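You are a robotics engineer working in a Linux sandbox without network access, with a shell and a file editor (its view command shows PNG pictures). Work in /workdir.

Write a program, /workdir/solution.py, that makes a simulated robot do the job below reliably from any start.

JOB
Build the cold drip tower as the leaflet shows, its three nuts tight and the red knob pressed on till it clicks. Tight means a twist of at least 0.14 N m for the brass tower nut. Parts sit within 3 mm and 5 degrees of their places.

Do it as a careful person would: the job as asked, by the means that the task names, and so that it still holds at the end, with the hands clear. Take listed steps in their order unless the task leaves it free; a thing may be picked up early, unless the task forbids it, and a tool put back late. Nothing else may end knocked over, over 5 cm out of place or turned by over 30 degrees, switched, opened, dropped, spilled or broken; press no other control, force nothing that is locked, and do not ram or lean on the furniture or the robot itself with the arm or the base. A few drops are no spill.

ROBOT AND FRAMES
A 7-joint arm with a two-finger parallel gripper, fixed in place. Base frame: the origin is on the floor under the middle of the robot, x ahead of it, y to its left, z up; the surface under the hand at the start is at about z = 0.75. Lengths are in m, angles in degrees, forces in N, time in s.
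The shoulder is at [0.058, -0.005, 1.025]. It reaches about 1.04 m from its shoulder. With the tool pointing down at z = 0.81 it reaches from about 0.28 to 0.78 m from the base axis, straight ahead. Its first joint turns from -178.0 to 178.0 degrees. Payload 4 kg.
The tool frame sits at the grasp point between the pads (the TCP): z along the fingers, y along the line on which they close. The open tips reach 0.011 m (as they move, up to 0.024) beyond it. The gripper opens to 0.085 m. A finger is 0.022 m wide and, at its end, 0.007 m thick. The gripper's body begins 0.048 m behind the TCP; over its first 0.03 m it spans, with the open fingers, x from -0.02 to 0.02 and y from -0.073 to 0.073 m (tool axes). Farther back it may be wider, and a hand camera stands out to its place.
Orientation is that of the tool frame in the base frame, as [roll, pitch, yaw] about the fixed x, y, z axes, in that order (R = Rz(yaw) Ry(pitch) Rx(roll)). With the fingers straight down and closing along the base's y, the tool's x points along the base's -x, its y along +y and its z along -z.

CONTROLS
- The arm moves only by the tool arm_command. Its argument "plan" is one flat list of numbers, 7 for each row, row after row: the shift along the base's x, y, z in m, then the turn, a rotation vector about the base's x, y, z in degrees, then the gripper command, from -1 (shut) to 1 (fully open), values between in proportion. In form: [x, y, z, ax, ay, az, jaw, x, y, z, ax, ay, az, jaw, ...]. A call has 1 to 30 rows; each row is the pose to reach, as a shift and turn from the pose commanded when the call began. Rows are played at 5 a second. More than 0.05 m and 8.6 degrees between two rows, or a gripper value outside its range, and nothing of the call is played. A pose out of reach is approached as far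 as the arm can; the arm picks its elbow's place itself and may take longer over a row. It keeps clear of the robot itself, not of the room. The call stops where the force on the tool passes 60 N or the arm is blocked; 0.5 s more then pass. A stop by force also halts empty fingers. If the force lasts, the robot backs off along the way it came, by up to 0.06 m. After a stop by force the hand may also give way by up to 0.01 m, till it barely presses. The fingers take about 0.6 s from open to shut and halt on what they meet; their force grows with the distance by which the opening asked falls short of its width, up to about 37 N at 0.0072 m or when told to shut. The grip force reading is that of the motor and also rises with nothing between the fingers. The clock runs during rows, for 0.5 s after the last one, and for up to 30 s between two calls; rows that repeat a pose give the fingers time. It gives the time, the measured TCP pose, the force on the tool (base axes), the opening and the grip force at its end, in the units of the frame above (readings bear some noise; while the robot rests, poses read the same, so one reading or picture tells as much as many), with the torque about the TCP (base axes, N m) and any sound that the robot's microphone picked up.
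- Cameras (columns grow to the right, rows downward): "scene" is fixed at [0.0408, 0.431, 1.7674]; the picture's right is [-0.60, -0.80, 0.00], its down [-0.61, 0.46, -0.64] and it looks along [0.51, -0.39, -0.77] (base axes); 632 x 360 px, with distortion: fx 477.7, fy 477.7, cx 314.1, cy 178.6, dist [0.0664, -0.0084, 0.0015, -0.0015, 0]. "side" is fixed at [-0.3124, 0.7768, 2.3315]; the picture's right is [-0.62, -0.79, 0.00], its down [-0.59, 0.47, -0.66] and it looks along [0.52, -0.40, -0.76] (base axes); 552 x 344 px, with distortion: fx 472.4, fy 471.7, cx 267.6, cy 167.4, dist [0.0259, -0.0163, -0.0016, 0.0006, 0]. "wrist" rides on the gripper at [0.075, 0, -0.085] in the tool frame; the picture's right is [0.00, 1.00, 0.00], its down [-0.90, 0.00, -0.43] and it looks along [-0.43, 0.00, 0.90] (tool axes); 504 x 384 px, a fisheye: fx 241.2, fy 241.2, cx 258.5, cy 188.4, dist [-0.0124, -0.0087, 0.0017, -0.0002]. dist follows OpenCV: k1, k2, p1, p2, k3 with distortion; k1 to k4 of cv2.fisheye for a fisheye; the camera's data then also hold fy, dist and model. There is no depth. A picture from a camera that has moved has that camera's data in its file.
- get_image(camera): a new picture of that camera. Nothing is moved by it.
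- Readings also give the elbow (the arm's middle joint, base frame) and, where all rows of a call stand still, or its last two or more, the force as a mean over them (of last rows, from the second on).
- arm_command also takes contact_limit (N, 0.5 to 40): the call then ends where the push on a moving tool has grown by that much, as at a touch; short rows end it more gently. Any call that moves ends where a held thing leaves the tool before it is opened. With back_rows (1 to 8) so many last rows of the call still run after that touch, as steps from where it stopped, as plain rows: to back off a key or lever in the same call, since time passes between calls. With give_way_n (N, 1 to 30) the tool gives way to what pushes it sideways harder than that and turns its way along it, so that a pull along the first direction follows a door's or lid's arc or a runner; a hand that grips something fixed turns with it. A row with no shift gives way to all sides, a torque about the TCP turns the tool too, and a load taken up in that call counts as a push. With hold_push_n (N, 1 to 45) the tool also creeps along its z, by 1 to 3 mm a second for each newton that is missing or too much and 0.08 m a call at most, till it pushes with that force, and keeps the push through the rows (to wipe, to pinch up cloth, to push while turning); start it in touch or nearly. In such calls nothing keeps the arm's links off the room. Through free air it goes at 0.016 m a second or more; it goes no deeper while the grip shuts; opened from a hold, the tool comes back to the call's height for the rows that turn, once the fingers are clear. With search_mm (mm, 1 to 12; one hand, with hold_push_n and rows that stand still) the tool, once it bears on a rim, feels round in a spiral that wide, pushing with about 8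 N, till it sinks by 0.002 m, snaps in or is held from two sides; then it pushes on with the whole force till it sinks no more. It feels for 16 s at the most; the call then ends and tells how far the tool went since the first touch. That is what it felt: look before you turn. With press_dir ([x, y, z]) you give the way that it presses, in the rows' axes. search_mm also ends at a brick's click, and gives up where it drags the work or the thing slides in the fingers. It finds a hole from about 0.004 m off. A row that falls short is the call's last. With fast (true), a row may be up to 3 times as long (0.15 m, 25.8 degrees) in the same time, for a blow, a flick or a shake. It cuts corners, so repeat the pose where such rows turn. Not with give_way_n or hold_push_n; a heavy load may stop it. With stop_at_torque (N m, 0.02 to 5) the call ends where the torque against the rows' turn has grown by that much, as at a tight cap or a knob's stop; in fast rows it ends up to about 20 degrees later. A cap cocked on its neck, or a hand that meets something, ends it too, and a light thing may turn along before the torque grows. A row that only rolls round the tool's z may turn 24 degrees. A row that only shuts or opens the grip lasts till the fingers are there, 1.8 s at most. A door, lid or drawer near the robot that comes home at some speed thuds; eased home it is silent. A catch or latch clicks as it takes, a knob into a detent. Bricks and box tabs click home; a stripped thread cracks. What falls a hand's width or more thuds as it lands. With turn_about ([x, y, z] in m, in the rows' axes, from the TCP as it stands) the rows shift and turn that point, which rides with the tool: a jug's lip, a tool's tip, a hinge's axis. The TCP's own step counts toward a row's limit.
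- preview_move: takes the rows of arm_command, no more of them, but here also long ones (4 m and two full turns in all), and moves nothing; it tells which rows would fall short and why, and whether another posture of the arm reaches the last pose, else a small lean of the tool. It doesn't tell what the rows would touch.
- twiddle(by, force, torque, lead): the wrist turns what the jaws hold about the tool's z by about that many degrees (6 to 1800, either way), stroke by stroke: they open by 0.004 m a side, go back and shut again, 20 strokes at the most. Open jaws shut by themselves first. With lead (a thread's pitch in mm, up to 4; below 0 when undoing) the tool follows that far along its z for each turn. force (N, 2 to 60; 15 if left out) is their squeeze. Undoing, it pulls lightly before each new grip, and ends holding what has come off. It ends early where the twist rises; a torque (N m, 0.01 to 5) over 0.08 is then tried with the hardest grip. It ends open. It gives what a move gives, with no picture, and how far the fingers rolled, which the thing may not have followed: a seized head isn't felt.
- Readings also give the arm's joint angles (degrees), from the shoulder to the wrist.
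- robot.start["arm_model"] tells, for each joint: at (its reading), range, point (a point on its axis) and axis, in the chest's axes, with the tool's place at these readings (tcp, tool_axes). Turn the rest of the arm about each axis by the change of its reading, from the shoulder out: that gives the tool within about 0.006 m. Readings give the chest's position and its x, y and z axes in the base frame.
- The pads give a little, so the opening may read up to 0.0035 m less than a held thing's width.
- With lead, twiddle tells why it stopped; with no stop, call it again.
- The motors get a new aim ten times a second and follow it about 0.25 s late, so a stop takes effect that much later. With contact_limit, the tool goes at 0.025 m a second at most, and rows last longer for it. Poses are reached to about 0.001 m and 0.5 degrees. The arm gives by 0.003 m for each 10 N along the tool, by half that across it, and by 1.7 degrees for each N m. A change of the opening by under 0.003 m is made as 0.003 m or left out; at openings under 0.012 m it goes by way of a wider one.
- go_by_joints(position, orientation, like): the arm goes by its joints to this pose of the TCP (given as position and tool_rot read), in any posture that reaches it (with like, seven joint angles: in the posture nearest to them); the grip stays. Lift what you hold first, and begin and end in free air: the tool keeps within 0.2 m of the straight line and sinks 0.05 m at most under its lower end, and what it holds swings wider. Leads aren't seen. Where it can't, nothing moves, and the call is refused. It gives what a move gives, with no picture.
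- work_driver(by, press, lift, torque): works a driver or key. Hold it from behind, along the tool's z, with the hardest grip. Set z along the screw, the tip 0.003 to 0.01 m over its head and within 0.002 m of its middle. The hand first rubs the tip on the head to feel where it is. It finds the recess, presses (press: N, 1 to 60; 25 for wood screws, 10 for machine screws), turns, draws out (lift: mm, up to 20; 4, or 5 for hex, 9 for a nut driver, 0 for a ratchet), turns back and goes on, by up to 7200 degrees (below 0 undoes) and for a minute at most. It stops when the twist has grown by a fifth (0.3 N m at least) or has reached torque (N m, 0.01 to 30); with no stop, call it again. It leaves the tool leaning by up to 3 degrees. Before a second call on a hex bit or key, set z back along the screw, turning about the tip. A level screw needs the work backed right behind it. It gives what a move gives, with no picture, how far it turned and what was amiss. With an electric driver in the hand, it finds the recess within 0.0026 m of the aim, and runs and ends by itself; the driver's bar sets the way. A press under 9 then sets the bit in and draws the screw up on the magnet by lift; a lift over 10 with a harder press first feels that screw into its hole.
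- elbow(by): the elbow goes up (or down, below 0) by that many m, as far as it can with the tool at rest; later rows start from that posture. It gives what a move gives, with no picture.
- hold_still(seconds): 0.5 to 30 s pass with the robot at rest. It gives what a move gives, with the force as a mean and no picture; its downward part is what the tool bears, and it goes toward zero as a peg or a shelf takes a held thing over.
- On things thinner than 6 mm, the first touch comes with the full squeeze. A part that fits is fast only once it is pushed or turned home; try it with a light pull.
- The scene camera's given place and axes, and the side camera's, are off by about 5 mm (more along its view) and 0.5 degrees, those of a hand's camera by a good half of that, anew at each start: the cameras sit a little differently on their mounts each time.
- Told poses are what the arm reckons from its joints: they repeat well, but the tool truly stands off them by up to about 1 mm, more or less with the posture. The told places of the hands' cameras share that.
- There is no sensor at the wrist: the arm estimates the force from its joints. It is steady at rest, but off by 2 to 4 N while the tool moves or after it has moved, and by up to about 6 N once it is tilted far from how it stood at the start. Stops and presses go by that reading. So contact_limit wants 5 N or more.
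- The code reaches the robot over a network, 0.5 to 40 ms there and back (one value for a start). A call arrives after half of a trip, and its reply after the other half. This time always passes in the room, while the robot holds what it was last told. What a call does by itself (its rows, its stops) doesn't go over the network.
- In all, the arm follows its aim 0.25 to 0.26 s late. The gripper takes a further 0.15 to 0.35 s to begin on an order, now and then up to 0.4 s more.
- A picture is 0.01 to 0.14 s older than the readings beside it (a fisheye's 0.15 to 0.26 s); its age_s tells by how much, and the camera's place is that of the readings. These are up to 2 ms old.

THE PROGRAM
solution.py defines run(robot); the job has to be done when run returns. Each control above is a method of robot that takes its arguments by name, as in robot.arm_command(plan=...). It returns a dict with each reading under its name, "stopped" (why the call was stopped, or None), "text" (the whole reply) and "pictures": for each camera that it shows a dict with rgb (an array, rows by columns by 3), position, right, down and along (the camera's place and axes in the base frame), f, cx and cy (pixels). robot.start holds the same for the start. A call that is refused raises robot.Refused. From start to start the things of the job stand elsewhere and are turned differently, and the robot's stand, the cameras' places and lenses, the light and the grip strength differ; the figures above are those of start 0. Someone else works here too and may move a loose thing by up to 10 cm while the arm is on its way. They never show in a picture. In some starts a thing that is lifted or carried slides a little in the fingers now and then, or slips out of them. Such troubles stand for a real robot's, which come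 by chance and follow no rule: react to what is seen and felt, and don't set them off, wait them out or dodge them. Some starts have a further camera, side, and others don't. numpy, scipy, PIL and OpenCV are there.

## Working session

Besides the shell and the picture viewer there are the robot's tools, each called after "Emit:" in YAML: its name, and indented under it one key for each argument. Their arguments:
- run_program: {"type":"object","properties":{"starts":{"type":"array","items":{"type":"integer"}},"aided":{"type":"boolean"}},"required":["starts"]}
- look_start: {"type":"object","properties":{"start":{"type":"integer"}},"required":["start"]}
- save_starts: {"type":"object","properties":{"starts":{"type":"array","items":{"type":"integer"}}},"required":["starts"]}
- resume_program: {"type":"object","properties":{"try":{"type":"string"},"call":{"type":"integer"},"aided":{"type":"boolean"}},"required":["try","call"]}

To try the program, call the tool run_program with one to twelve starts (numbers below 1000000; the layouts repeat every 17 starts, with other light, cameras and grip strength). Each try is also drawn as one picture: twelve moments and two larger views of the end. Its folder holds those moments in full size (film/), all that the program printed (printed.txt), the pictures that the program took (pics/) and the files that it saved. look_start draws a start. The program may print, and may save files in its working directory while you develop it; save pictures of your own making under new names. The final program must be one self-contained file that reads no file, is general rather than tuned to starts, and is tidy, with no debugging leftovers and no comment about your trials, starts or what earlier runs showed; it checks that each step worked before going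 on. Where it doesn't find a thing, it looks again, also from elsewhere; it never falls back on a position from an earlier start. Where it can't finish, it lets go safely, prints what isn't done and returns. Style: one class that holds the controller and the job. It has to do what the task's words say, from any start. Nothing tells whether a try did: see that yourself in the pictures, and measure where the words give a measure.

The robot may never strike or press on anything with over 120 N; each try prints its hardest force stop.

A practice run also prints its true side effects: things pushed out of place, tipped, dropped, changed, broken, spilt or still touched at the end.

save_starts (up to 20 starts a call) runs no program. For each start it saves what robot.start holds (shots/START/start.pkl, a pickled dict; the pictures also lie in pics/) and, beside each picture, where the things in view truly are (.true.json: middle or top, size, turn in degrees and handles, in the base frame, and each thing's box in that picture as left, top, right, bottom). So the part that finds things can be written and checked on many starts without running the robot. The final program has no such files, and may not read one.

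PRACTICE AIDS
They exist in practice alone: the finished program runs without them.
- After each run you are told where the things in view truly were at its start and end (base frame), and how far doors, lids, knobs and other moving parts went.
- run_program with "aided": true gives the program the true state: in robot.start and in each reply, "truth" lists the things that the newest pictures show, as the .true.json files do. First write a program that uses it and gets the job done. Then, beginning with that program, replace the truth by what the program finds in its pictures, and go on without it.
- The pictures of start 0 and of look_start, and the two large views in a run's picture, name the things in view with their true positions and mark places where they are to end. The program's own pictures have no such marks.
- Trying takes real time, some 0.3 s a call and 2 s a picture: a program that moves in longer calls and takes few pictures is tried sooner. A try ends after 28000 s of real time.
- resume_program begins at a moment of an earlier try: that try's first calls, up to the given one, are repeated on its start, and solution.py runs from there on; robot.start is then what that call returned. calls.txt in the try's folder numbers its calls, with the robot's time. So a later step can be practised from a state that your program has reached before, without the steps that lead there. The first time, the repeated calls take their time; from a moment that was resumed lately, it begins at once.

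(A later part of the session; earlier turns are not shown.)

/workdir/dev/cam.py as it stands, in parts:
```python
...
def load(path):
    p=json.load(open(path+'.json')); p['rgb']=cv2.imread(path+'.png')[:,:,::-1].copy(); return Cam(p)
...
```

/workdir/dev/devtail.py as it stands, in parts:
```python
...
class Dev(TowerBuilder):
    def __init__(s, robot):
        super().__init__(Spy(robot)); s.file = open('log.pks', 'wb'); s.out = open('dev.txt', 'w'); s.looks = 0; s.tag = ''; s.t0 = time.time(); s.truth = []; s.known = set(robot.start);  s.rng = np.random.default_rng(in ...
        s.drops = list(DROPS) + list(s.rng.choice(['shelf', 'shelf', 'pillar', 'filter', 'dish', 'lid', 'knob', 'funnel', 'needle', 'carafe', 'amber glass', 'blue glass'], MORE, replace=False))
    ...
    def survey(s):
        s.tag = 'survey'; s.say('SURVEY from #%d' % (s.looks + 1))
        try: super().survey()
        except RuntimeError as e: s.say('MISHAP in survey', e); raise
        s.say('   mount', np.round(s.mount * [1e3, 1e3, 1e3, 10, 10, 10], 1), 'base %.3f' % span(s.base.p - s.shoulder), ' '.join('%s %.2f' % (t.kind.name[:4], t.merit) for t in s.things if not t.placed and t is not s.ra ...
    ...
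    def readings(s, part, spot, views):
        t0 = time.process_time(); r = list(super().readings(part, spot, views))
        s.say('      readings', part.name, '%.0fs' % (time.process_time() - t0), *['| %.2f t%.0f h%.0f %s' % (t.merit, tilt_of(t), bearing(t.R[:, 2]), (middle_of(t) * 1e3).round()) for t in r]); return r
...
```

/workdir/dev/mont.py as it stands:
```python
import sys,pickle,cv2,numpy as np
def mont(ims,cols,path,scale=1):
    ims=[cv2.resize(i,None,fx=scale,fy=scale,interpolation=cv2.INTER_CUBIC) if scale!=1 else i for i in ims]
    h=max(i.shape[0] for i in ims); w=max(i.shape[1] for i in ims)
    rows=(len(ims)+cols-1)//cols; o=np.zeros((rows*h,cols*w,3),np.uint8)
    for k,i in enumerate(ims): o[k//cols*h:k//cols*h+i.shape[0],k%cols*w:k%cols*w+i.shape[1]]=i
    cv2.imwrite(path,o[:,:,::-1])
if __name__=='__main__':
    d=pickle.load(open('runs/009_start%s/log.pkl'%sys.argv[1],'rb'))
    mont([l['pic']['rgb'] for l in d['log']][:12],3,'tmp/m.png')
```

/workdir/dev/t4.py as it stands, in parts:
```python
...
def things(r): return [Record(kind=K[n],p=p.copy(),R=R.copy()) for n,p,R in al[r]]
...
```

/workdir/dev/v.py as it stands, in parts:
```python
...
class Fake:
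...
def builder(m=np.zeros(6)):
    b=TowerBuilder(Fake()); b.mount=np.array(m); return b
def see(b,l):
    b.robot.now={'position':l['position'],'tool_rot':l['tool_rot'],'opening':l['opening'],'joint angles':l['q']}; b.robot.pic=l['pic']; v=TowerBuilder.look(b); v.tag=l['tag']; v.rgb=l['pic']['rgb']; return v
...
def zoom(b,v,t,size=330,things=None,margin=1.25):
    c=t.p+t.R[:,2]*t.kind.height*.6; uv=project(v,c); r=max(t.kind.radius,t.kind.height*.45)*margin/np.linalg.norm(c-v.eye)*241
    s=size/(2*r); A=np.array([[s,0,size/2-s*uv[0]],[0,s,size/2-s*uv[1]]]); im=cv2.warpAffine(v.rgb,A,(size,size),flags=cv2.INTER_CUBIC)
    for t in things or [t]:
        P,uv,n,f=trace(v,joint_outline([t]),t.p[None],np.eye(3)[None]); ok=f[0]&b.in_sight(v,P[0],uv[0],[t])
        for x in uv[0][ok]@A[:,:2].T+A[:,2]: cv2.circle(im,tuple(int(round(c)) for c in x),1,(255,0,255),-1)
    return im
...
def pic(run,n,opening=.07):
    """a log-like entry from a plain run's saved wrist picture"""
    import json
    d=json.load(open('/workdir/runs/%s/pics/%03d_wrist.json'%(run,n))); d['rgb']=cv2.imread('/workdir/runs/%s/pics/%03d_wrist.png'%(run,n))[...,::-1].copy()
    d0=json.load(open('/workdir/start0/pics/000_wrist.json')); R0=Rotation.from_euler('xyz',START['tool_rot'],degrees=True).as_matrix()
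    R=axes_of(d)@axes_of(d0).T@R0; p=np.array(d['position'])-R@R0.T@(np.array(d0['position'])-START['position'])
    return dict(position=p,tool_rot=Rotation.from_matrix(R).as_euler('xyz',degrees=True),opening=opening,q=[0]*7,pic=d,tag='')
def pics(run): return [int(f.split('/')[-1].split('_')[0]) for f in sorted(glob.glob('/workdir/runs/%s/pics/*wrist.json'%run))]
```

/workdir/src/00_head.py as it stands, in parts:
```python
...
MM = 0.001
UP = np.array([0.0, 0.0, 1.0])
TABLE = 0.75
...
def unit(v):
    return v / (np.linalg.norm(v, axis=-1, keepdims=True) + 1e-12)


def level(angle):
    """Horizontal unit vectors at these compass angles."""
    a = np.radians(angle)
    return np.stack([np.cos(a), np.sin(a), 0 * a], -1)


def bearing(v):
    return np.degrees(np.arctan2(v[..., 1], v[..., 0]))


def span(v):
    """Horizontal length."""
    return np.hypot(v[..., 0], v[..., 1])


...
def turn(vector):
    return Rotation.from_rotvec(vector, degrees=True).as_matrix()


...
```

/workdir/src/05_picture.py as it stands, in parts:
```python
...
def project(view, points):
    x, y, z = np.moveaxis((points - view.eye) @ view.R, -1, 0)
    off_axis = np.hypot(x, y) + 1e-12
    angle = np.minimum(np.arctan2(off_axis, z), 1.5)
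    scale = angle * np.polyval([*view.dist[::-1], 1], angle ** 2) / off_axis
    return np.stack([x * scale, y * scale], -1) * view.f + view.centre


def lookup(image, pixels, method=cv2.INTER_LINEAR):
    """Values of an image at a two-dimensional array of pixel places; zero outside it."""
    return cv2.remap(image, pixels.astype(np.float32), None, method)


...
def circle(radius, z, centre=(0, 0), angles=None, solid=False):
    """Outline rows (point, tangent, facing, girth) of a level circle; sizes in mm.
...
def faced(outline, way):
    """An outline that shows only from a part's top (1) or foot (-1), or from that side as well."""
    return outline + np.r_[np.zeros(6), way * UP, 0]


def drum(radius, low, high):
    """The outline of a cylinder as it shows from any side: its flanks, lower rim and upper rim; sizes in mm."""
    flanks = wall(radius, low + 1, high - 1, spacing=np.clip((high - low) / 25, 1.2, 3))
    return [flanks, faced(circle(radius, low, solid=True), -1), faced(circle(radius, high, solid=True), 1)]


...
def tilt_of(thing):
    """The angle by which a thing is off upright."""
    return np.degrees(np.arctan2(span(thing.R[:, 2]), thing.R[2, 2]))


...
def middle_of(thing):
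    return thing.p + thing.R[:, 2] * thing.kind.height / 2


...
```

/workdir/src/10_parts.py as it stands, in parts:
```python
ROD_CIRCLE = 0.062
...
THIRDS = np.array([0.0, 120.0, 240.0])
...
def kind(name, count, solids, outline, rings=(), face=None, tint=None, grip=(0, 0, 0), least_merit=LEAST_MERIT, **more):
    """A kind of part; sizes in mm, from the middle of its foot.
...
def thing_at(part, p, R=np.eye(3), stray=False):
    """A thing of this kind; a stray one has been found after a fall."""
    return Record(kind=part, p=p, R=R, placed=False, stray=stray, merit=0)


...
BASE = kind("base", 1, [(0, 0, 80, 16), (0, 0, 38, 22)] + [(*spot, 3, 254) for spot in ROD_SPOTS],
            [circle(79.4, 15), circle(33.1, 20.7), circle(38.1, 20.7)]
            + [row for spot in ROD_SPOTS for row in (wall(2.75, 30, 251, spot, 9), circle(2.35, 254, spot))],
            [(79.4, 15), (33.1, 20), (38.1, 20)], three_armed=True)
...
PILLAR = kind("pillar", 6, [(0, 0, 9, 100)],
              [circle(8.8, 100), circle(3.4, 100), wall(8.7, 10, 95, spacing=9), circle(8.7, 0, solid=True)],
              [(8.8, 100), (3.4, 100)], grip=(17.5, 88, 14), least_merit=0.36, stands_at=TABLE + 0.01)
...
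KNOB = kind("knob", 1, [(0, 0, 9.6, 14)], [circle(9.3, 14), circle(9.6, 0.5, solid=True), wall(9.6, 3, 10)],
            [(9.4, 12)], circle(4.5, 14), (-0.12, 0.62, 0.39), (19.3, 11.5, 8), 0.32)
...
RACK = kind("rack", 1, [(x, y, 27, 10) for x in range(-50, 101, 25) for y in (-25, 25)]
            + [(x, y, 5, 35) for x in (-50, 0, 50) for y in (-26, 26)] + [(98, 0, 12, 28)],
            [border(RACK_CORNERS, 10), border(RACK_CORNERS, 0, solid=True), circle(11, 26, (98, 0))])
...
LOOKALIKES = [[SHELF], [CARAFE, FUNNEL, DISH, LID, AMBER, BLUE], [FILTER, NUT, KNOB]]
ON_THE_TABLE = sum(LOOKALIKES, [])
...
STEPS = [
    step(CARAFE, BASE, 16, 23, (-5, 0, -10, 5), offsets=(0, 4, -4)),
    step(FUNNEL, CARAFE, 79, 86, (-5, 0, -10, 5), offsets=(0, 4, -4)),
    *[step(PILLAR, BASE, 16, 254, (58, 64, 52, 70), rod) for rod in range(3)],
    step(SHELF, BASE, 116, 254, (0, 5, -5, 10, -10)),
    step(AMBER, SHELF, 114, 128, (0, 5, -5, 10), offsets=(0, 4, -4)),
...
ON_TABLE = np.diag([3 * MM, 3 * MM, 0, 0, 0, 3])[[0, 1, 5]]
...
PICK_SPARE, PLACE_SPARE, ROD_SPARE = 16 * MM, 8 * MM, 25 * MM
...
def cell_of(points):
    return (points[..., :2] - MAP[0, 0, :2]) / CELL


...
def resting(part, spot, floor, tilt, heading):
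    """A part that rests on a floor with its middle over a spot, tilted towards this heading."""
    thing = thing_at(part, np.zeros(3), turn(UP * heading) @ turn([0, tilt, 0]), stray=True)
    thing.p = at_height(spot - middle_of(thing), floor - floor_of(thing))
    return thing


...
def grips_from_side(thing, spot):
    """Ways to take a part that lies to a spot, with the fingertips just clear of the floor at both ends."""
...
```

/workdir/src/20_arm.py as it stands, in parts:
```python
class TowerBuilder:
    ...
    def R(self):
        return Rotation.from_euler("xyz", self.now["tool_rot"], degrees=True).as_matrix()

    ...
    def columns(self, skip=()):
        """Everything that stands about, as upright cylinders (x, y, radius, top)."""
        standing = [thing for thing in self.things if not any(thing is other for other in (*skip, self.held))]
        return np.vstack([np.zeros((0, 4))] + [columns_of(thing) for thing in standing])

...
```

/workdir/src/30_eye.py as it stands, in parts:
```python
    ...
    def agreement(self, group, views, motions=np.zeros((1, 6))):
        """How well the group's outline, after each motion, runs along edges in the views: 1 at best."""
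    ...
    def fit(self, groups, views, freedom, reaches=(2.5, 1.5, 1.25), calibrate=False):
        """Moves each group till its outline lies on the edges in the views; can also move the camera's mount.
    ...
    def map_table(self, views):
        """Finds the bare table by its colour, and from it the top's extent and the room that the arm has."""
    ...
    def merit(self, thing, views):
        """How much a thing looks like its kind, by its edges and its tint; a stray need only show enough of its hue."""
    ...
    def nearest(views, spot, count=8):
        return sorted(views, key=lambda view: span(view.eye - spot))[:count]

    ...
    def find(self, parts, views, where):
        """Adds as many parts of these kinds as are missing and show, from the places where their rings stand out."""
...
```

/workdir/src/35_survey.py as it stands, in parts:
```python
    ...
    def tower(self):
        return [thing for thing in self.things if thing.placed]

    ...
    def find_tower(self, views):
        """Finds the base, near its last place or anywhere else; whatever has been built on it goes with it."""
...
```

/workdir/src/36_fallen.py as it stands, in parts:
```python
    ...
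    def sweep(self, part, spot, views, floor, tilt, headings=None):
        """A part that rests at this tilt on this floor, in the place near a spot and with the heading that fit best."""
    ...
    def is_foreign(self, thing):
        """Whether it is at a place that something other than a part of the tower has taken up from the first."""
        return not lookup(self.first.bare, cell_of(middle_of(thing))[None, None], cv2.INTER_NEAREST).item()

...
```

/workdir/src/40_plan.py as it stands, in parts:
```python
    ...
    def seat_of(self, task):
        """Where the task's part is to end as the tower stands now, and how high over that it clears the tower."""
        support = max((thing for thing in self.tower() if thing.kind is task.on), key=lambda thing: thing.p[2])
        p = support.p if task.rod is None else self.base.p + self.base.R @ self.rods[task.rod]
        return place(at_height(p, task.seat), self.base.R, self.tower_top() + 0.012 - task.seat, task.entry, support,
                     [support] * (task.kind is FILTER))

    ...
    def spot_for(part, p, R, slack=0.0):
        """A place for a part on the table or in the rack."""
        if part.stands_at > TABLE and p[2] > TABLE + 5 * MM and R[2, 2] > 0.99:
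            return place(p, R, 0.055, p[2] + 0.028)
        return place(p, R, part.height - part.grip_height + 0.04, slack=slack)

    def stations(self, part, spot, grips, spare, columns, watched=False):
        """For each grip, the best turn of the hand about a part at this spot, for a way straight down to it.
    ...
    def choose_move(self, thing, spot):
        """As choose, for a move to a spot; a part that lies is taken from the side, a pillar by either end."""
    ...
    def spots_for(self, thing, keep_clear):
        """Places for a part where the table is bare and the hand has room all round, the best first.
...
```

```bash
cd /workdir && ls -d runs/03[2-6]_*/pics 2>/dev/null | tr '\n' ' '; cat > dev/t100.py <<'E'
from v import *
r='052_start118'; ids=sorted(pics(r))
b=builder(); views=[see(b,pic(r,n,.085)) for n in ids[:14]]
b.find_tower(views)
for _ in range(2): b.fit([b.tower()],views,ON_TABLE,(6,4,3,2,1.5),calibrate=True)
b.map_table(views); b.find([PILLAR],views,b.top)
for parts in LOOKALIKES: b.find(parts,views,b.top)
b.fit([[t] for t in b.things],views,ON_TABLE,(3,2,1.5,1.25),calibrate=True)
print(b.mount*[1e3,1e3,1e3,1,1,1]); np.save('/workdir/tmp/m118.npy',b.mount)
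print([(t.kind.name,(t.p*1e3).round()) for t in b.things if t.kind in ON_THE_TABLE])
first=Record(views=views,things=list(b.things)); b.things=[b.base]
ims=[]
for ns,spot in (((1014,1019,1024),(.265,-.545)),((1120,1125,1131),(.265,-.545)),((1138,1143,1149),(.265,-.545)),((1186,1191,1197),(.265,-.545)),((1334,1339,1345),(.265,-.545)),((1383,1388,1394),(.265,-.545)),((1460,1465,1470),(.265,-.545))):
    vs=[see(b,pic(r,n,.028 if ns[0] in(1014,1186,1383) else .085)) for n in ns]; out=[]
    for tilt in (0,90,180):
        t=b.sweep(KNOB,np.array([*spot,TABLE]),vs,TABLE,tilt)
        out.append('t%d h%.0f a%.2f m%.2f old %.2f %s'%(tilt,bearing(t.R[:,2]),b.agreement([t],vs)[0],b.merit(t,vs),b.agreement([t],b.nearest(views,t.p))[0],(middle_of(t)*1e3).round()))
        if tilt==90: ims+=[zoom(b,v,t,260,margin=1.7) for v in vs]
    print(ns[0],' | '.join(out))
ims+=[0*ims[0]]*(-len(ims)%6)
cv2.imwrite('/workdir/tmp/knob.png',np.vstack([np.hstack(ims[i:i+6]) for i in range(0,len(ims),6)])[...,::-1])
E
cd dev && python3 t100.py
```

```text
[ 1.   -0.54 -2.25 -0.24 -0.31 -0.18]
[('shelf', array([ 740., -328.,  750.])), ('shelf', array([583.,  68., 750.])), ('dish', array([ 236., -435.,  750.])), ('funnel', array([ 267., -593.,  750.])), ('lid', array([ 378., -295.,  750.])), ('amber glass', array([ 394., -564.,  750.])), ('carafe', array([ 147., -359.,  750.])), ('blue glass', array([ 222., -682.,  750.])), ('nut', array([ 304., -391.,  750.])), ('knob', array([ 302., -473.,  750.])), ('nut', array([ 608., -447.,  750.])), ('nut', array([ 563., -472.,  750.])), ('filter', array([ 237., -801.,  750.]))]
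1014 t0 h0 a0.42 m0.42 old -0.08 [ 264. -551.  757.] | t90 h57 a0.50 m0.50 old 0.00 [ 263. -553.  760.] | t180 h0 a0.30 m0.30 old -0.08 [ 264. -551.  757.]
1120 t0 h0 a0.43 m0.43 old -0.08 [ 265. -551.  757.] | t90 h58 a0.51 m0.51 old -0.00 [ 263. -553.  760.] | t180 h-0 a0.26 m0.26 old -0.11 [ 263. -554.  757.]
1138 t0 h0 a0.40 m0.40 old -0.08 [ 265. -550.  757.] | t90 h58 a0.48 m0.48 old -0.00 [ 263. -553.  760.] | t180 h-0 a0.29 m0.29 old -0.10 [ 262. -553.  757.]
1186 t0 h0 a0.65 m0.65 old -0.01 [ 255. -545.  757.] | t90 h-169 a0.39 m0.39 old 0.04 [ 257. -545.  760.] | t180 h-0 a0.61 m0.61 old -0.02 [ 255. -545.  757.]
1334 t0 h0 a0.66 m0.66 old -0.03 [ 254. -545.  757.] | t90 h-170 a0.42 m0.42 old 0.03 [ 257. -545.  760.] | t180 h-0 a0.56 m0.56 old 0.00 [ 254. -544.  757.]
1383 t0 h0 a0.45 m0.45 old -0.03 [ 260. -547.  757.] | t90 h60 a0.61 m0.61 old 0.01 [ 259. -549.  760.] | t180 h0 a0.30 m0.30 old -0.08 [ 260. -549.  757.]
1460 t0 h0 a0.40 m0.40 old -0.02 [ 261. -546.  757.] | t90 h59 a0.54 m0.54 old 0.01 [ 259. -549.  760.] | t180 h-0 a0.25 m0.25 old -0.09 [ 259. -550.  757.]
```

View /workdir/tmp/knob.png

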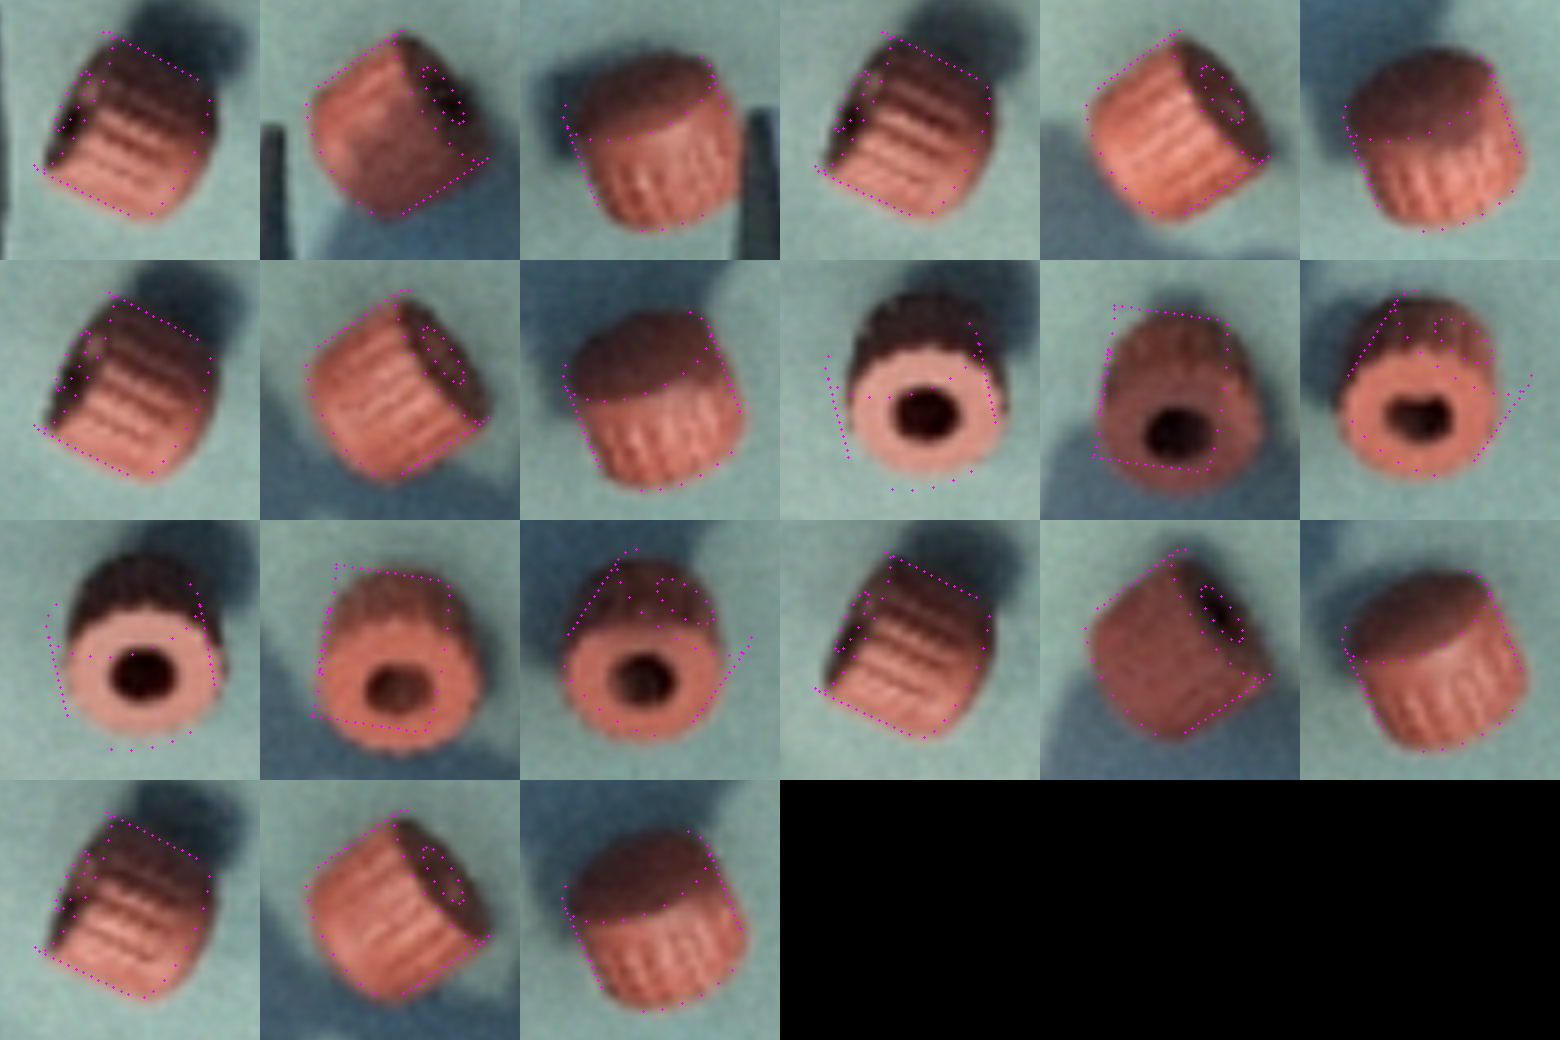

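```bash
cd /workdir/dev && cat > s118.py <<'E'
from v import *
r='052_start118'; ids=sorted(pics(r))
def state(first):
    b=builder(np.load('/workdir/tmp/m118.npy')); k=ids.index(first)
    b.base=thing_at(BASE,np.array([.4635,-.414,TABLE]),turn(UP*-44)); b.base.placed=True; b.things=[b.base]; b.rods=ROD_CIRCLE*level(THIRDS)
    for task in STEPS[:-1]:
        g=b.seat_of(task); t=thing_at(task.kind,g.p,g.R); t.placed=True; b.things.append(t)
    b.rack=thing_at(RACK,np.array([.6,-.215,TABLE]),turn(UP*-162)); b.things.append(b.rack)
    b.map_table([see(b,pic(r,n,.085)) for n in ids[k+1:k+14]]); return b
E
cat > t101.py <<'E'
from s118 import *
for first in (905,1024,1272):
  b=state(first)
  t=resting(KNOB,np.array([.263,-.553,TABLE]),TABLE,90,57); b.things.append(t)
  for spot in b.spots_for(t,()):
    t0=time.time(); grips=grips_from_side(t,spot)
    ends=b.stations(KNOB,spot,grips,PLACE_SPARE,b.columns([t])) if grips else []
    starts=b.stations(KNOB,b.spot_for(KNOB,t.p,t.R),grips,PICK_SPARE,b.columns([t]),True) if grips else []
    print(first,(spot.p*1e3).round(),'tilt %.0f h %.0f'%(tilt_of(spot),bearing(spot.R[:,2])),bool(b.choose_move(t,spot)),' '.join('%.0f:%.0f/%.0f'%(np.degrees(np.arccos(-s.R[2,2])),max(s.gap*1e3,-99),max(e.gap*1e3,-99)) for s,e in zip(starts,ends))[:200],'%.1fs'%(time.time()-t0))
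E
python3 t101.py
```

```text
905 [ 254. -546.  750.] tilt 0 h 0 True 55:0/12 56:-0/12 56:-0/12 46:1/12 45:1/12 46:10/12 35:10/12 35:11/12 25:12/12 25:12/12 16:12/-10 7:12/-31 2.1s
905 [ 256. -553.  760.] tilt 90 h 110 True 40:4/12 40:5/12 40:7/12 30:12/12 30:12/12 30:12/12 21:12/12 21:12/12 21:12/12 10:12/12 10:12/12 10:12/12 0:12/12 0:12/12 0:12/12 10:12/12 10:12/12 10:12/12 21:12/12 21:12/12 21:12/12 30:12/-99 30:12/- 3.5s
905 [ 250. -552.  760.] tilt 90 h 60 True 40:4/12 40:5/12 40:7/12 30:12/12 30:12/12 30:12/12 21:12/12 21:12/12 21:12/12 10:12/12 10:12/12 10:12/12 0:12/12 0:12/12 0:12/12 10:12/12 10:12/12 10:12/12 21:12/12 21:12/12 21:12/12 30:12/12 30:12/12 3.7s
905 [ 261. -548.  760.] tilt 90 h 160 True 40:4/12 40:5/12 40:7/12 30:12/12 30:12/12 30:12/12 21:12/12 21:12/12 21:12/12 10:12/12 10:12/12 10:12/12 0:12/12 0:12/12 0:12/12 10:12/12 10:12/12 10:12/12 21:12/12 21:12/12 21:12/12 30:12/12 30:12/12 3.6s
905 [ 247. -548.  760.] tilt 90 h 20 True 40:4/-11 40:5/-9 40:7/-7 30:12/12 30:12/12 30:12/12 21:12/12 21:12/12 21:12/12 10:12/12 10:12/12 10:12/12 0:12/12 0:12/12 0:12/12 10:12/12 10:12/12 10:12/12 21:12/12 21:12/12 21:12/12 30:12/12 30:12/1 3.7s
905 [ 261. -544.  760.] tilt 90 h -160 True 40:4/12 40:5/12 40:7/12 30:12/12 30:12/12 30:12/12 21:12/12 21:12/12 21:12/12 10:12/12 10:12/12 10:12/12 0:12/12 0:12/12 0:12/12 10:12/12 10:12/12 10:12/12 21:12/12 21:12/12 21:12/12 30:12/12 30:12/12 3.6s
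905 [ 254. -546.  764.] tilt 180 h 110 True 7:12/-73 16:12/-49 25:12/-25 25:12/-24 36:12/1 35:12/12 48:-1/12 48:-2/12 48:-2/12 64:-9/12 64:-9/12 66:-10/12 1.5s
905 [ 254. -546.  764.] tilt 180 h 60 True 7:12/-73 16:12/-49 25:12/-25 25:12/-24 36:12/1 35:12/12 48:-1/12 48:-2/12 48:-2/12 64:-9/12 64:-9/12 66:-10/12 1.4s
905 [ 254. -546.  764.] tilt 180 h 160 True 7:12/-73 16:12/-49 25:12/-25 25:12/-24 36:12/1 35:12/12 48:-1/12 48:-2/12 48:-2/12 64:-9/12 64:-9/12 66:-10/12 1.3s
905 [ 254. -546.  764.] tilt 180 h 20 True 7:12/-73 16:12/-49 25:12/-25 25:12/-24 36:12/1 35:12/12 48:-1/12 48:-2/12 48:-2/12 64:-9/12 64:-9/12 66:-10/12 1.4s
905 [ 254. -546.  764.] tilt 180 h -160 True 7:12/-73 16:12/-49 25:12/-25 25:12/-24 36:12/1 35:12/12 48:-1/12 48:-2/12 48:-2/12 64:-9/12 64:-9/12 66:-10/12 1.6s
1024 [ 146. -570.  750.] tilt 0 h 0 True 55:0/12 56:-0/12 56:-0/12 46:1/12 45:1/12 46:10/12 35:10/12 35:11/12 25:12/12 25:12/12 16:12/-10 7:12/-31 2.1s
1024 [ 147. -577.  760.] tilt 90 h 99 True 40:4/12 40:5/12 40:7/12 30:12/12 30:12/12 30:12/12 21:12/12 21:12/12 21:12/12 10:12/12 10:12/12 10:12/12 0:12/12 0:12/12 0:12/12 10:12/12 10:12/12 10:12/12 21:12/12 21:12/12 21:12/12 30:12/-99 30:12/- 3.4s
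1024 [ 141. -575.  760.] tilt 90 h 49 True 40:4/12 40:5/12 40:7/12 30:12/12 30:12/12 30:12/12 21:12/12 21:12/12 21:12/12 10:12/12 10:12/12 10:12/12 0:12/12 0:12/12 0:12/12 10:12/12 10:12/12 10:12/12 21:12/12 21:12/12 21:12/12 30:12/12 30:12/12 3.4s
1024 [ 152. -574.  760.] tilt 90 h 149 True 40:4/12 40:5/12 40:7/12 30:12/12 30:12/12 30:12/12 21:12/12 21:12/12 21:12/12 10:12/12 10:12/12 10:12/12 0:12/12 0:12/12 0:12/12 10:12/12 10:12/12 10:12/12 21:12/12 21:12/12 21:12/12 30:12/12 30:12/12 2.6s
1024 [ 139. -571.  760.] tilt 90 h 9 True 40:4/12 40:5/12 40:7/12 30:12/12 30:12/12 30:12/12 21:12/12 21:12/12 21:12/12 10:12/12 10:12/12 10:12/12 0:12/12 0:12/12 0:12/12 10:12/12 10:12/12 10:12/12 21:12/12 21:12/12 21:12/12 30:12/12 30:12/12 2.0s
1024 [ 153. -569.  760.] tilt 90 h -171 True 40:4/12 40:5/12 40:7/12 30:12/12 30:12/12 30:12/12 21:12/12 21:12/12 21:12/12 10:12/12 10:12/12 10:12/12 0:12/12 0:12/12 0:12/12 10:12/12 10:12/12 10:12/12 21:12/12 21:12/12 21:12/12 30:12/12 30:12/12 2.1s
1024 [ 146. -570.  764.] tilt 180 h 99 True 7:12/-73 16:12/-49 25:12/-25 25:12/-24 36:12/1 35:12/12 48:-1/12 48:-2/12 48:-2/12 64:-9/12 64:-9/12 66:-10/12 0.8s
1024 [ 146. -570.  764.] tilt 180 h 49 True 7:12/-73 16:12/-49 25:12/-25 25:12/-24 36:12/1 35:12/12 48:-1/12 48:-2/12 48:-2/12 64:-9/12 64:-9/12 66:-10/12 0.9s
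1024 [ 146. -570.  764.] tilt 180 h 149 True 7:12/-73 16:12/-49 25:12/-25 25:12/-24 36:12/1 35:12/12 48:-1/12 48:-2/12 48:-2/12 64:-9/12 64:-9/12 66:-10/12 0.9s
1024 [ 146. -570.  764.] tilt 180 h 9 True 7:12/-73 16:12/-49 25:12/-25 25:12/-24 36:12/1 35:12/12 48:-1/12 48:-2/12 48:-2/12 64:-9/12 64:-9/12 66:-10/12 0.9s
1024 [ 146. -570.  764.] tilt 180 h -171 True 7:12/-73 16:12/-49 25:12/-25 25:12/-24 36:12/1 35:12/12 48:-1/12 48:-2/12 48:-2/12 64:-9/12 64:-9/12 66:-10/12 1.1s
1272 [ 140. -570.  750.] tilt 0 h 0 True 55:0/12 56:-0/12 56:-0/12 46:1/12 45:1/12 46:10/12 35:10/12 35:11/12 25:12/12 25:12/12 16:12/-10 7:12/-31 1.8s
1272 [ 141. -577.  760.] tilt 90 h 98 True 40:4/12 40:5/12 40:7/12 30:12/12 30:12/12 30:12/12 21:12/12 21:12/12 21:12/12 10:12/12 10:12/12 10:12/12 0:12/12 0:12/12 0:12/12 10:12/12 10:12/12 10:12/12 21:12/12 21:12/12 21:12/12 30:12/-99 30:12/- 3.3s
1272 [ 135. -575.  760.] tilt 90 h 48 True 40:4/12 40:5/12 40:7/12 30:12/12 30:12/12 30:12/12 21:12/12 21:12/12 21:12/12 10:12/12 10:12/12 10:12/12 0:12/12 0:12/12 0:12/12 10:12/12 10:12/12 10:12/12 21:12/12 21:12/12 21:12/12 30:12/12 30:12/12 3.0s
1272 [ 146. -574.  760.] tilt 90 h 148 True 40:4/12 40:5/12 40:7/12 30:12/12 30:12/12 30:12/12 21:12/12 21:12/12 21:12/12 10:12/12 10:12/12 10:12/12 0:12/12 0:12/12 0:12/12 10:12/12 10:12/12 10:12/12 21:12/12 21:12/12 21:12/12 30:12/12 30:12/12 3.1s
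1272 [ 133. -571.  760.] tilt 90 h 8 True 40:4/12 40:5/12 40:7/12 30:12/12 30:12/12 30:12/12 21:12/12 21:12/12 21:12/12 10:12/12 10:12/12 10:12/12 0:12/12 0:12/12 0:12/12 10:12/12 10:12/12 10:12/12 21:12/12 21:12/12 21:12/12 30:12/12 30:12/12 3.6s
1272 [ 147. -569.  760.] tilt 90 h -172 True 40:4/12 40:5/12 40:7/12 30:12/12 30:12/12 30:12/12 21:12/12 21:12/12 21:12/12 10:12/12 10:12/12 10:12/12 0:12/12 0:12/12 0:12/12 10:12/12 10:12/12 10:12/12 21:12/12 21:12/12 21:12/12 30:12/12 30:12/12 3.3s
1272 [ 140. -570.  764.] tilt 180 h 98 True 7:12/-73 16:12/-49 25:12/-25 25:12/-24 36:12/1 35:12/12 48:-1/12 48:-2/12 48:-2/12 64:-9/12 64:-9/12 66:-10/12 1.5s
1272 [ 140. -570.  764.] tilt 180 h 48 True 7:12/-73 16:12/-49 25:12/-25 25:12/-24 36:12/1 35:12/12 48:-1/12 48:-2/12 48:-2/12 64:-9/12 64:-9/12 66:-10/12 1.5s
1272 [ 140. -570.  764.] tilt 180 h 148 True 7:12/-73 16:12/-49 25:12/-25 25:12/-24 36:12/1 35:12/12 48:-1/12 48:-2/12 48:-2/12 64:-9/12 64:-9/12 66:-10/12 1.3s
1272 [ 140. -570.  764.] tilt 180 h 8 True 7:12/-73 16:12/-49 25:12/-25 25:12/-24 36:12/1 35:12/12 48:-1/12 48:-2/12 48:-2/12 64:-9/12 64:-9/12 66:-10/12 1.4s
1272 [ 140. -570.  764.] tilt 180 h -172 True 7:12/-73 16:12/-49 25:12/-25 25:12/-24 36:12/1 35:12/12 48:-1/12 48:-2/12 48:-2/12 64:-9/12 64:-9/12 66:-10/12 1.4s
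```

```bash
cd /workdir/dev && cat > t102.py <<'E'
from s118 import *
class Replay(TowerBuilder):
    def tour(s,poses):
        out=[]
        for p,h,lean in poses:
            l=pic(r,ids[s.k],s.open)
            if span(l['position']-p)<.02: out.append(see(s,l)); s.k+=1; s.overviews.append(np.zeros((2,2,3)))
        return out
b=Replay(Fake()); b.k=0; b.open=.085; b.set_jaws=lambda w:None
print(ids[:3])
if ids[0]==0: b.k=1
b.survey(); print(b.k,b.mount*[1e3,1e3,1e3,1,1,1]); np.save('/workdir/tmp/m118.npy',b.mount)
print([(t.kind.name,(t.p*1e3).round()) for t in b.things if t.kind in ON_THE_TABLE])
im=cv2.cvtColor(b.first.bare*200,cv2.COLOR_GRAY2BGR); c=cell_of(np.array([.263,-.553])).round().astype(int); im[c[1],c[0]]=(0,0,255)
cv2.imwrite('/workdir/tmp/bare.png',cv2.resize(im[50:650,150:700],None,fx=2,fy=2,interpolation=0))
b.things=[b.base,b.rack]
for ns in ((1014,1019,1024),(1120,1125,1131),(1138,1143,1149),(1186,1191,1197),(1383,1388,1394)):
    vs=[see(b,pic(r,n,.028 if ns[0] in(1014,1186,1383) else .085)) for n in ns]
    for spot in ([.254,-.546,TABLE],):
        print(ns[0],[('t%.0f h%.0f m%.2f'%(tilt_of(t),bearing(t.R[:,2]),t.merit)) for t in b.readings(KNOB,np.array(spot),vs)])
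        for tilt in (0,90,180):
            t=b.sweep(KNOB,np.array(spot),vs,TABLE,tilt); print('    t%d h%.0f m%.2f old %.2f foreign %s'%(tilt,bearing(t.R[:,2]),b.merit(t,vs),b.agreement([t],b.nearest(b.first.views,t.p))[0],b.is_foreign(t)),(middle_of(t)*1e3).round())
E
python3 t102.py
```

```text
[0, 5, 9]
18 [ 0.55 -0.65 -2.22 -0.23 -0.29 -0.19]
[('shelf', array([ 740., -328.,  750.])), ('shelf', array([583.,  68., 750.])), ('dish', array([ 236., -435.,  750.])), ('funnel', array([ 267., -593.,  750.])), ('lid', array([ 378., -295.,  750.])), ('amber glass', array([ 394., -564.,  750.])), ('carafe', array([ 147., -359.,  750.])), ('blue glass', array([ 222., -682.,  750.])), ('nut', array([ 304., -391.,  750.])), ('nut', array([ 608., -447.,  750.])), ('nut', array([ 563., -472.,  750.])), ('knob', array([ 302., -473.,  750.])), ('filter', array([ 237., -801.,  750.]))]
1014 ['t0 h0 m0.41', 't90 h-121 m0.47', 't180 h0 m0.40']
    t0 h0 m0.41 old -0.07 foreign False [ 264. -551.  757.]
    t90 h-121 m0.47 old -0.01 foreign False [ 263. -553.  760.]
    t180 h0 m0.30 old -0.06 foreign False [ 265. -551.  757.]
1120 ['t0 h0 m0.43', 't90 h60 m0.54', 't180 h-0 m0.40']
    t0 h0 m0.43 old -0.09 foreign False [ 264. -551.  757.]
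    t90 h60 m0.54 old 0.11 foreign False [ 263. -553.  760.]
    t180 h-0 m0.30 old -0.09 foreign False [ 263. -553.  757.]
1138 ['t0 h0 m0.44', 't90 h-122 m0.56', 't180 h-0 m0.41']
    t0 h0 m0.44 old -0.08 foreign False [ 265. -551.  757.]
    t90 h-122 m0.56 old -0.01 foreign False [ 263. -552.  760.]
    t180 h-0 m0.31 old -0.09 foreign False [ 264. -553.  757.]
1186 ['t0 h0 m0.70', 't90 h-170 m0.38', 't180 h-0 m0.81']
    t0 h0 m0.70 old 0.02 foreign False [ 255. -544.  757.]
    t90 h-170 m0.38 old 0.05 foreign False [ 258. -543.  760.]
    t180 h-0 m0.71 old 0.03 foreign False [ 255. -544.  757.]
1383 ['t0 h0 m0.45', 't90 h65 m0.61', 't180 h-0 m0.40']
    t0 h0 m0.45 old -0.01 foreign False [ 259. -547.  757.]
    t90 h65 m0.61 old 0.09 foreign False [ 259. -549.  760.]
    t180 h-0 m0.30 old -0.04 foreign False [ 260. -549.  757.]
```

View /workdir/tmp/bare.png

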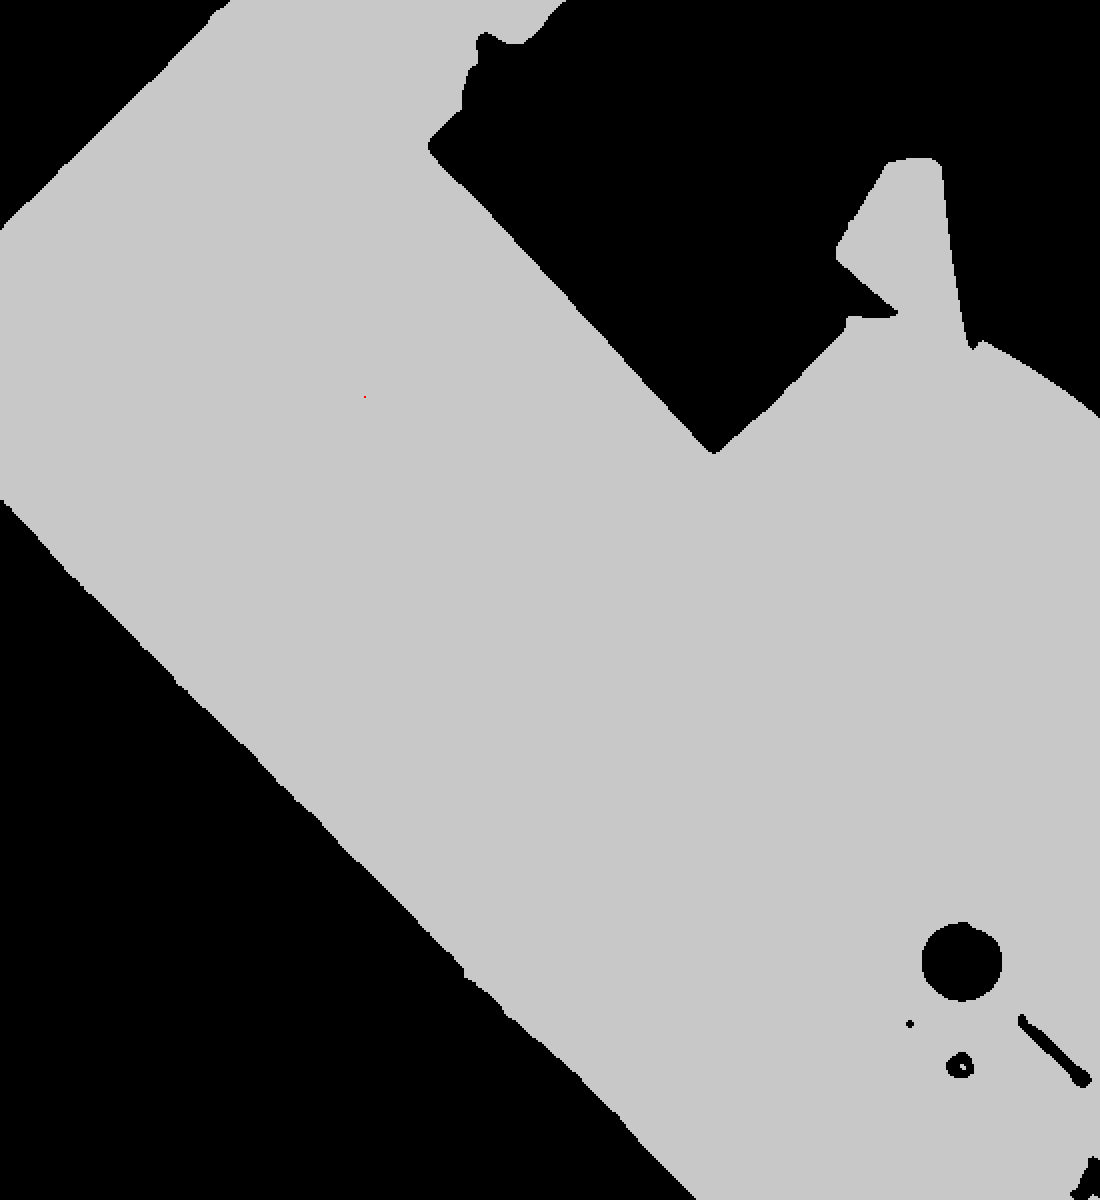

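```bash
cd /workdir && grep -n "+= self\.\|+= sum" src/*.py; grep -A2 "NOTE restaged True" runs/0[3-5]*/dev.txt | grep -B2 "readings" | grep -v "^--\|LOOKFOR" | sed 's/runs\///; s/\/dev.txt-*:*[0-9]*[-:]//; s/\[[^]]*\]//g' | cut -c1-170 | tail -70
```

```text
src/35_survey.py:96:        views += self.arc(0.51, bearing(self.base.p - self.shoulder) + np.arange(60, -61, -20) + offset, lean)
src/35_survey.py:105:            views += self.views_round(self.rack.p, 0.09)
src/36_fallen.py:118:                views += self.views_of_tower()
src/36_fallen.py:141:                unsure += self.look_for(wanted, spot)
src/50_job.py:207:                self.things += self.look_again(thing)
src/50_job.py:335:            rolled += self.now["fingers rolled"]
036_start131235    NOTE restaged True tilt 0 
036_start131264       readings nut 0s | 0.79 t0 h0  | 0.46 t51 h-152  | 0.36 t90 h-59  | 0.58 t180 h-0 
```

```bash
cd /workdir/dev && cat > t103.py <<'E'
from s118 import *
b=state(905)
sets=[((1014,1019,1024),90),((1120,1125,1131),90),((1138,1143,1149),90),((1186,1191,1197),180),((1334,1339,1345),180),((1383,1388,1394),90),((1460,1465,1470),90),((1476,1481,1486),90)]
V=[[see(b,pic(r,n,.028 if ns[0] in(1014,1186,1383) else .085)) for n in ns] for ns,_ in sets]
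def dark(t,vs,z,way):
    out=[]
    for v in vs:
        c=t.p+t.R[:,2]*z; face=unit(v.eye-c)@t.R[:,2]*way
        if face>.1:
            a=[np.log(lookup(v.image,project(v,t.p+circle(rad,z/MM)[:,:3]@t.R.T)[None])[0,:,0]+12).mean() for rad in (6.5,1.8)]
            out.append('%.2f@%.2f'%(a[0]-a[1],face))
    return ','.join(out)
for name,fl in (('now',drum(9.6, 0, 14) + [faced(circle(4.1, 0), -1)] * 3),
   ('15.5',drum(9.7,0,13.5)[:2]+drum(8.3,0,15.3)[2:]+[faced(circle(3.8, 0), -1)] * 3),
   ('16',drum(9.7,0,14)[:2]+drum(8.5,0,16)[2:]+[faced(circle(3.8, 0), -1)] * 3),
   ('15',drum(9.7,0,14)[:2]+drum(9,0,15)[2:]+[faced(circle(3.8, 0), -1)] * 3)):
  KNOB.flanks=fl; print(name)
  for (ns,tr),vs in zip(sets,V):
    out=[]
    for tilt,hs in ((0,None),(90,np.arange(0,120,10)),(90,np.arange(180,300,10)),(180,None)):
        t=b.sweep(KNOB,np.array([.26,-.55,TABLE]),vs,TABLE,tilt,hs)
        out.append('t%d h%.0f %.2f'%(tilt,bearing(t.R[:,2]),b.merit(t,vs))+(' foot %s top %s'%(dark(t,vs,0,-1),dark(t,vs,.015,1)))*(name=='15'))
    print(ns[0],tr,' | '.join(out))
E
python3 t103.py
```

```text
now
1014 90 t0 h0 0.41 | t90 h58 0.52 | t90 h-121 0.47 | t180 h-0 0.30
1120 90 t0 h0 0.43 | t90 h60 0.54 | t90 h-121 0.55 | t180 h-0 0.30
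1138 90 t0 h0 0.44 | t90 h57 0.55 | t90 h-122 0.56 | t180 h-0 0.31
1186 180 t0 h0 0.70 | t90 h28 0.39 | t90 h-93 0.35 | t180 h-0 0.71
1334 180 t0 h0 0.72 | t90 h31 0.40 | t90 h-89 0.36 | t180 h-0 0.72
1383 90 t0 h0 0.45 | t90 h61 0.67 | t90 h-119 0.56 | t180 h0 0.30
1460 90 t0 h0 0.42 | t90 h66 0.53 | t90 h-120 0.56 | t180 h-0 0.28
1476 90 t0 h0 0.41 | t90 h59 0.57 | t90 h-120 0.56 | t180 h-0 0.32
15.5
1014 90 t0 h0 0.41 | t90 h59 0.51 | t90 h-120 0.48 | t180 h-0 0.28
1120 90 t0 h0 0.43 | t90 h60 0.53 | t90 h-120 0.54 | t180 h-0 0.34
1138 90 t0 h0 0.44 | t90 h60 0.51 | t90 h-120 0.56 | t180 h0 0.34
1186 180 t0 h0 0.70 | t90 h20 0.31 | t90 h-90 0.35 | t180 h-0 0.82
1334 180 t0 h0 0.72 | t90 h31 0.43 | t90 h-170 0.42 | t180 h-0 0.83
1383 90 t0 h0 0.45 | t90 h60 0.64 | t90 h-120 0.56 | t180 h-0 0.32
1460 90 t0 h0 0.42 | t90 h66 0.52 | t90 h-120 0.54 | t180 h0 0.28
1476 90 t0 h0 0.41 | t90 h60 0.54 | t90 h-120 0.55 | t180 h0 0.31
16
1014 90 t0 h0 0.41 | t90 h59 0.52 | t90 h-120 0.52 | t180 h-0 0.29
1120 90 t0 h0 0.43 | t90 h60 0.51 | t90 h-120 0.53 | t180 h0 0.33
1138 90 t0 h0 0.44 | t90 h60 0.52 | t90 h-119 0.56 | t180 h0 0.34
1186 180 t0 h0 0.70 | t90 h19 0.33 | t90 h-89 0.37 | t180 h-0 0.83
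1334 180 t0 h0 0.72 | t90 h31 0.43 | t90 h-170 0.42 | t180 h-0 0.84
1383 90 t0 h0 0.45 | t90 h62 0.57 | t90 h-119 0.56 | t180 h0 0.30
1460 90 t0 h0 0.42 | t90 h66 0.54 | t90 h-120 0.52 | t180 h0 0.30
1476 90 t0 h0 0.41 | t90 h60 0.54 | t90 h-120 0.53 | t180 h0 0.29
15
1014 90 t0 h0 0.41 foot  top -0.10@0.80,0.07@0.84,-0.25@0.84 | t90 h59 0.53 foot 0.17@0.24,0.51@0.33 top 0.08@0.49 | t90 h-121 0.51 foot 0.08@0.49 top 0.17@0.24,0.51@0.33 | t180 h0 0.29 foot -0.12@0.80,0.05@0.84,-0.22@0.84 top 
1120 90 t0 h0 0.43 foot  top -0.07@0.81,-0.08@0.84,-0.09@0.84 | t90 h60 0.53 foot 0.24@0.23,0.03@0.33 top 0.04@0.49 | t90 h-121 0.56 foot 0.04@0.49 top 0.26@0.23,0.02@0.33 | t180 h-0 0.32 foot -0.21@0.81,-0.19@0.85,-0.15@0.83 top 
1138 90 t0 h0 0.44 foot  top -0.11@0.82,-0.07@0.82,-0.22@0.83 | t90 h60 0.53 foot 0.27@0.24,-0.07@0.32 top 0.02@0.48 | t90 h-121 0.57 foot 0.01@0.48 top 0.26@0.25,-0.09@0.32 | t180 h0 0.34 foot -0.33@0.83,-0.24@0.83,-0.20@0.83 top 
1186 180 t0 h0 0.70 foot  top 1.50@0.83,1.20@0.83,1.29@0.83 | t90 h20 0.28 foot 0.37@0.47 top -0.28@0.50 | t90 h-89 0.35 foot 0.14@0.30 top -0.05@0.50 | t180 h-0 0.80 foot 1.53@0.83,1.27@0.82,1.22@0.83 top 
1334 180 t0 h0 0.72 foot  top 1.62@0.83,0.84@0.82,1.18@0.83 | t90 h33 0.43 foot 0.49@0.42 top 0.10@0.52 | t90 h-170 0.42 foot 0.15@0.44 top -0.35@0.52 | t180 h-0 0.82 foot 1.61@0.83,0.83@0.82,1.19@0.83 top 
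1383 90 t0 h0 0.45 foot  top -0.11@0.83,-0.08@0.82,-0.23@0.83 | t90 h60 0.62 foot 0.25@0.24,0.52@0.33 top 0.07@0.49 | t90 h-119 0.56 foot 0.06@0.49 top 0.20@0.23,0.44@0.33 | t180 h-0 0.31 foot -0.12@0.83,-0.08@0.83,-0.19@0.83 top 
1460 90 t0 h0 0.42 foot  top -0.12@0.82,-0.08@0.82,-0.27@0.83 | t90 h65 0.54 foot 0.07@0.18,0.08@0.36 top 0.06@0.47 | t90 h-119 0.57 foot 0.04@0.48 top 0.05@0.22,0.01@0.33 | t180 h0 0.29 foot -0.15@0.83,-0.09@0.82,-0.27@0.83 top 
1476 90 t0 h0 0.41 foot  top -0.10@0.83,-0.07@0.82,-0.24@0.83 | t90 h60 0.56 foot 0.19@0.23,-0.03@0.32 top 0.05@0.49 | t90 h-119 0.58 foot 0.05@0.48 top 0.19@0.22,-0.03@0.33 | t180 h0 0.33 foot -0.23@0.83,-0.20@0.83,-0.22@0.83 top 
```

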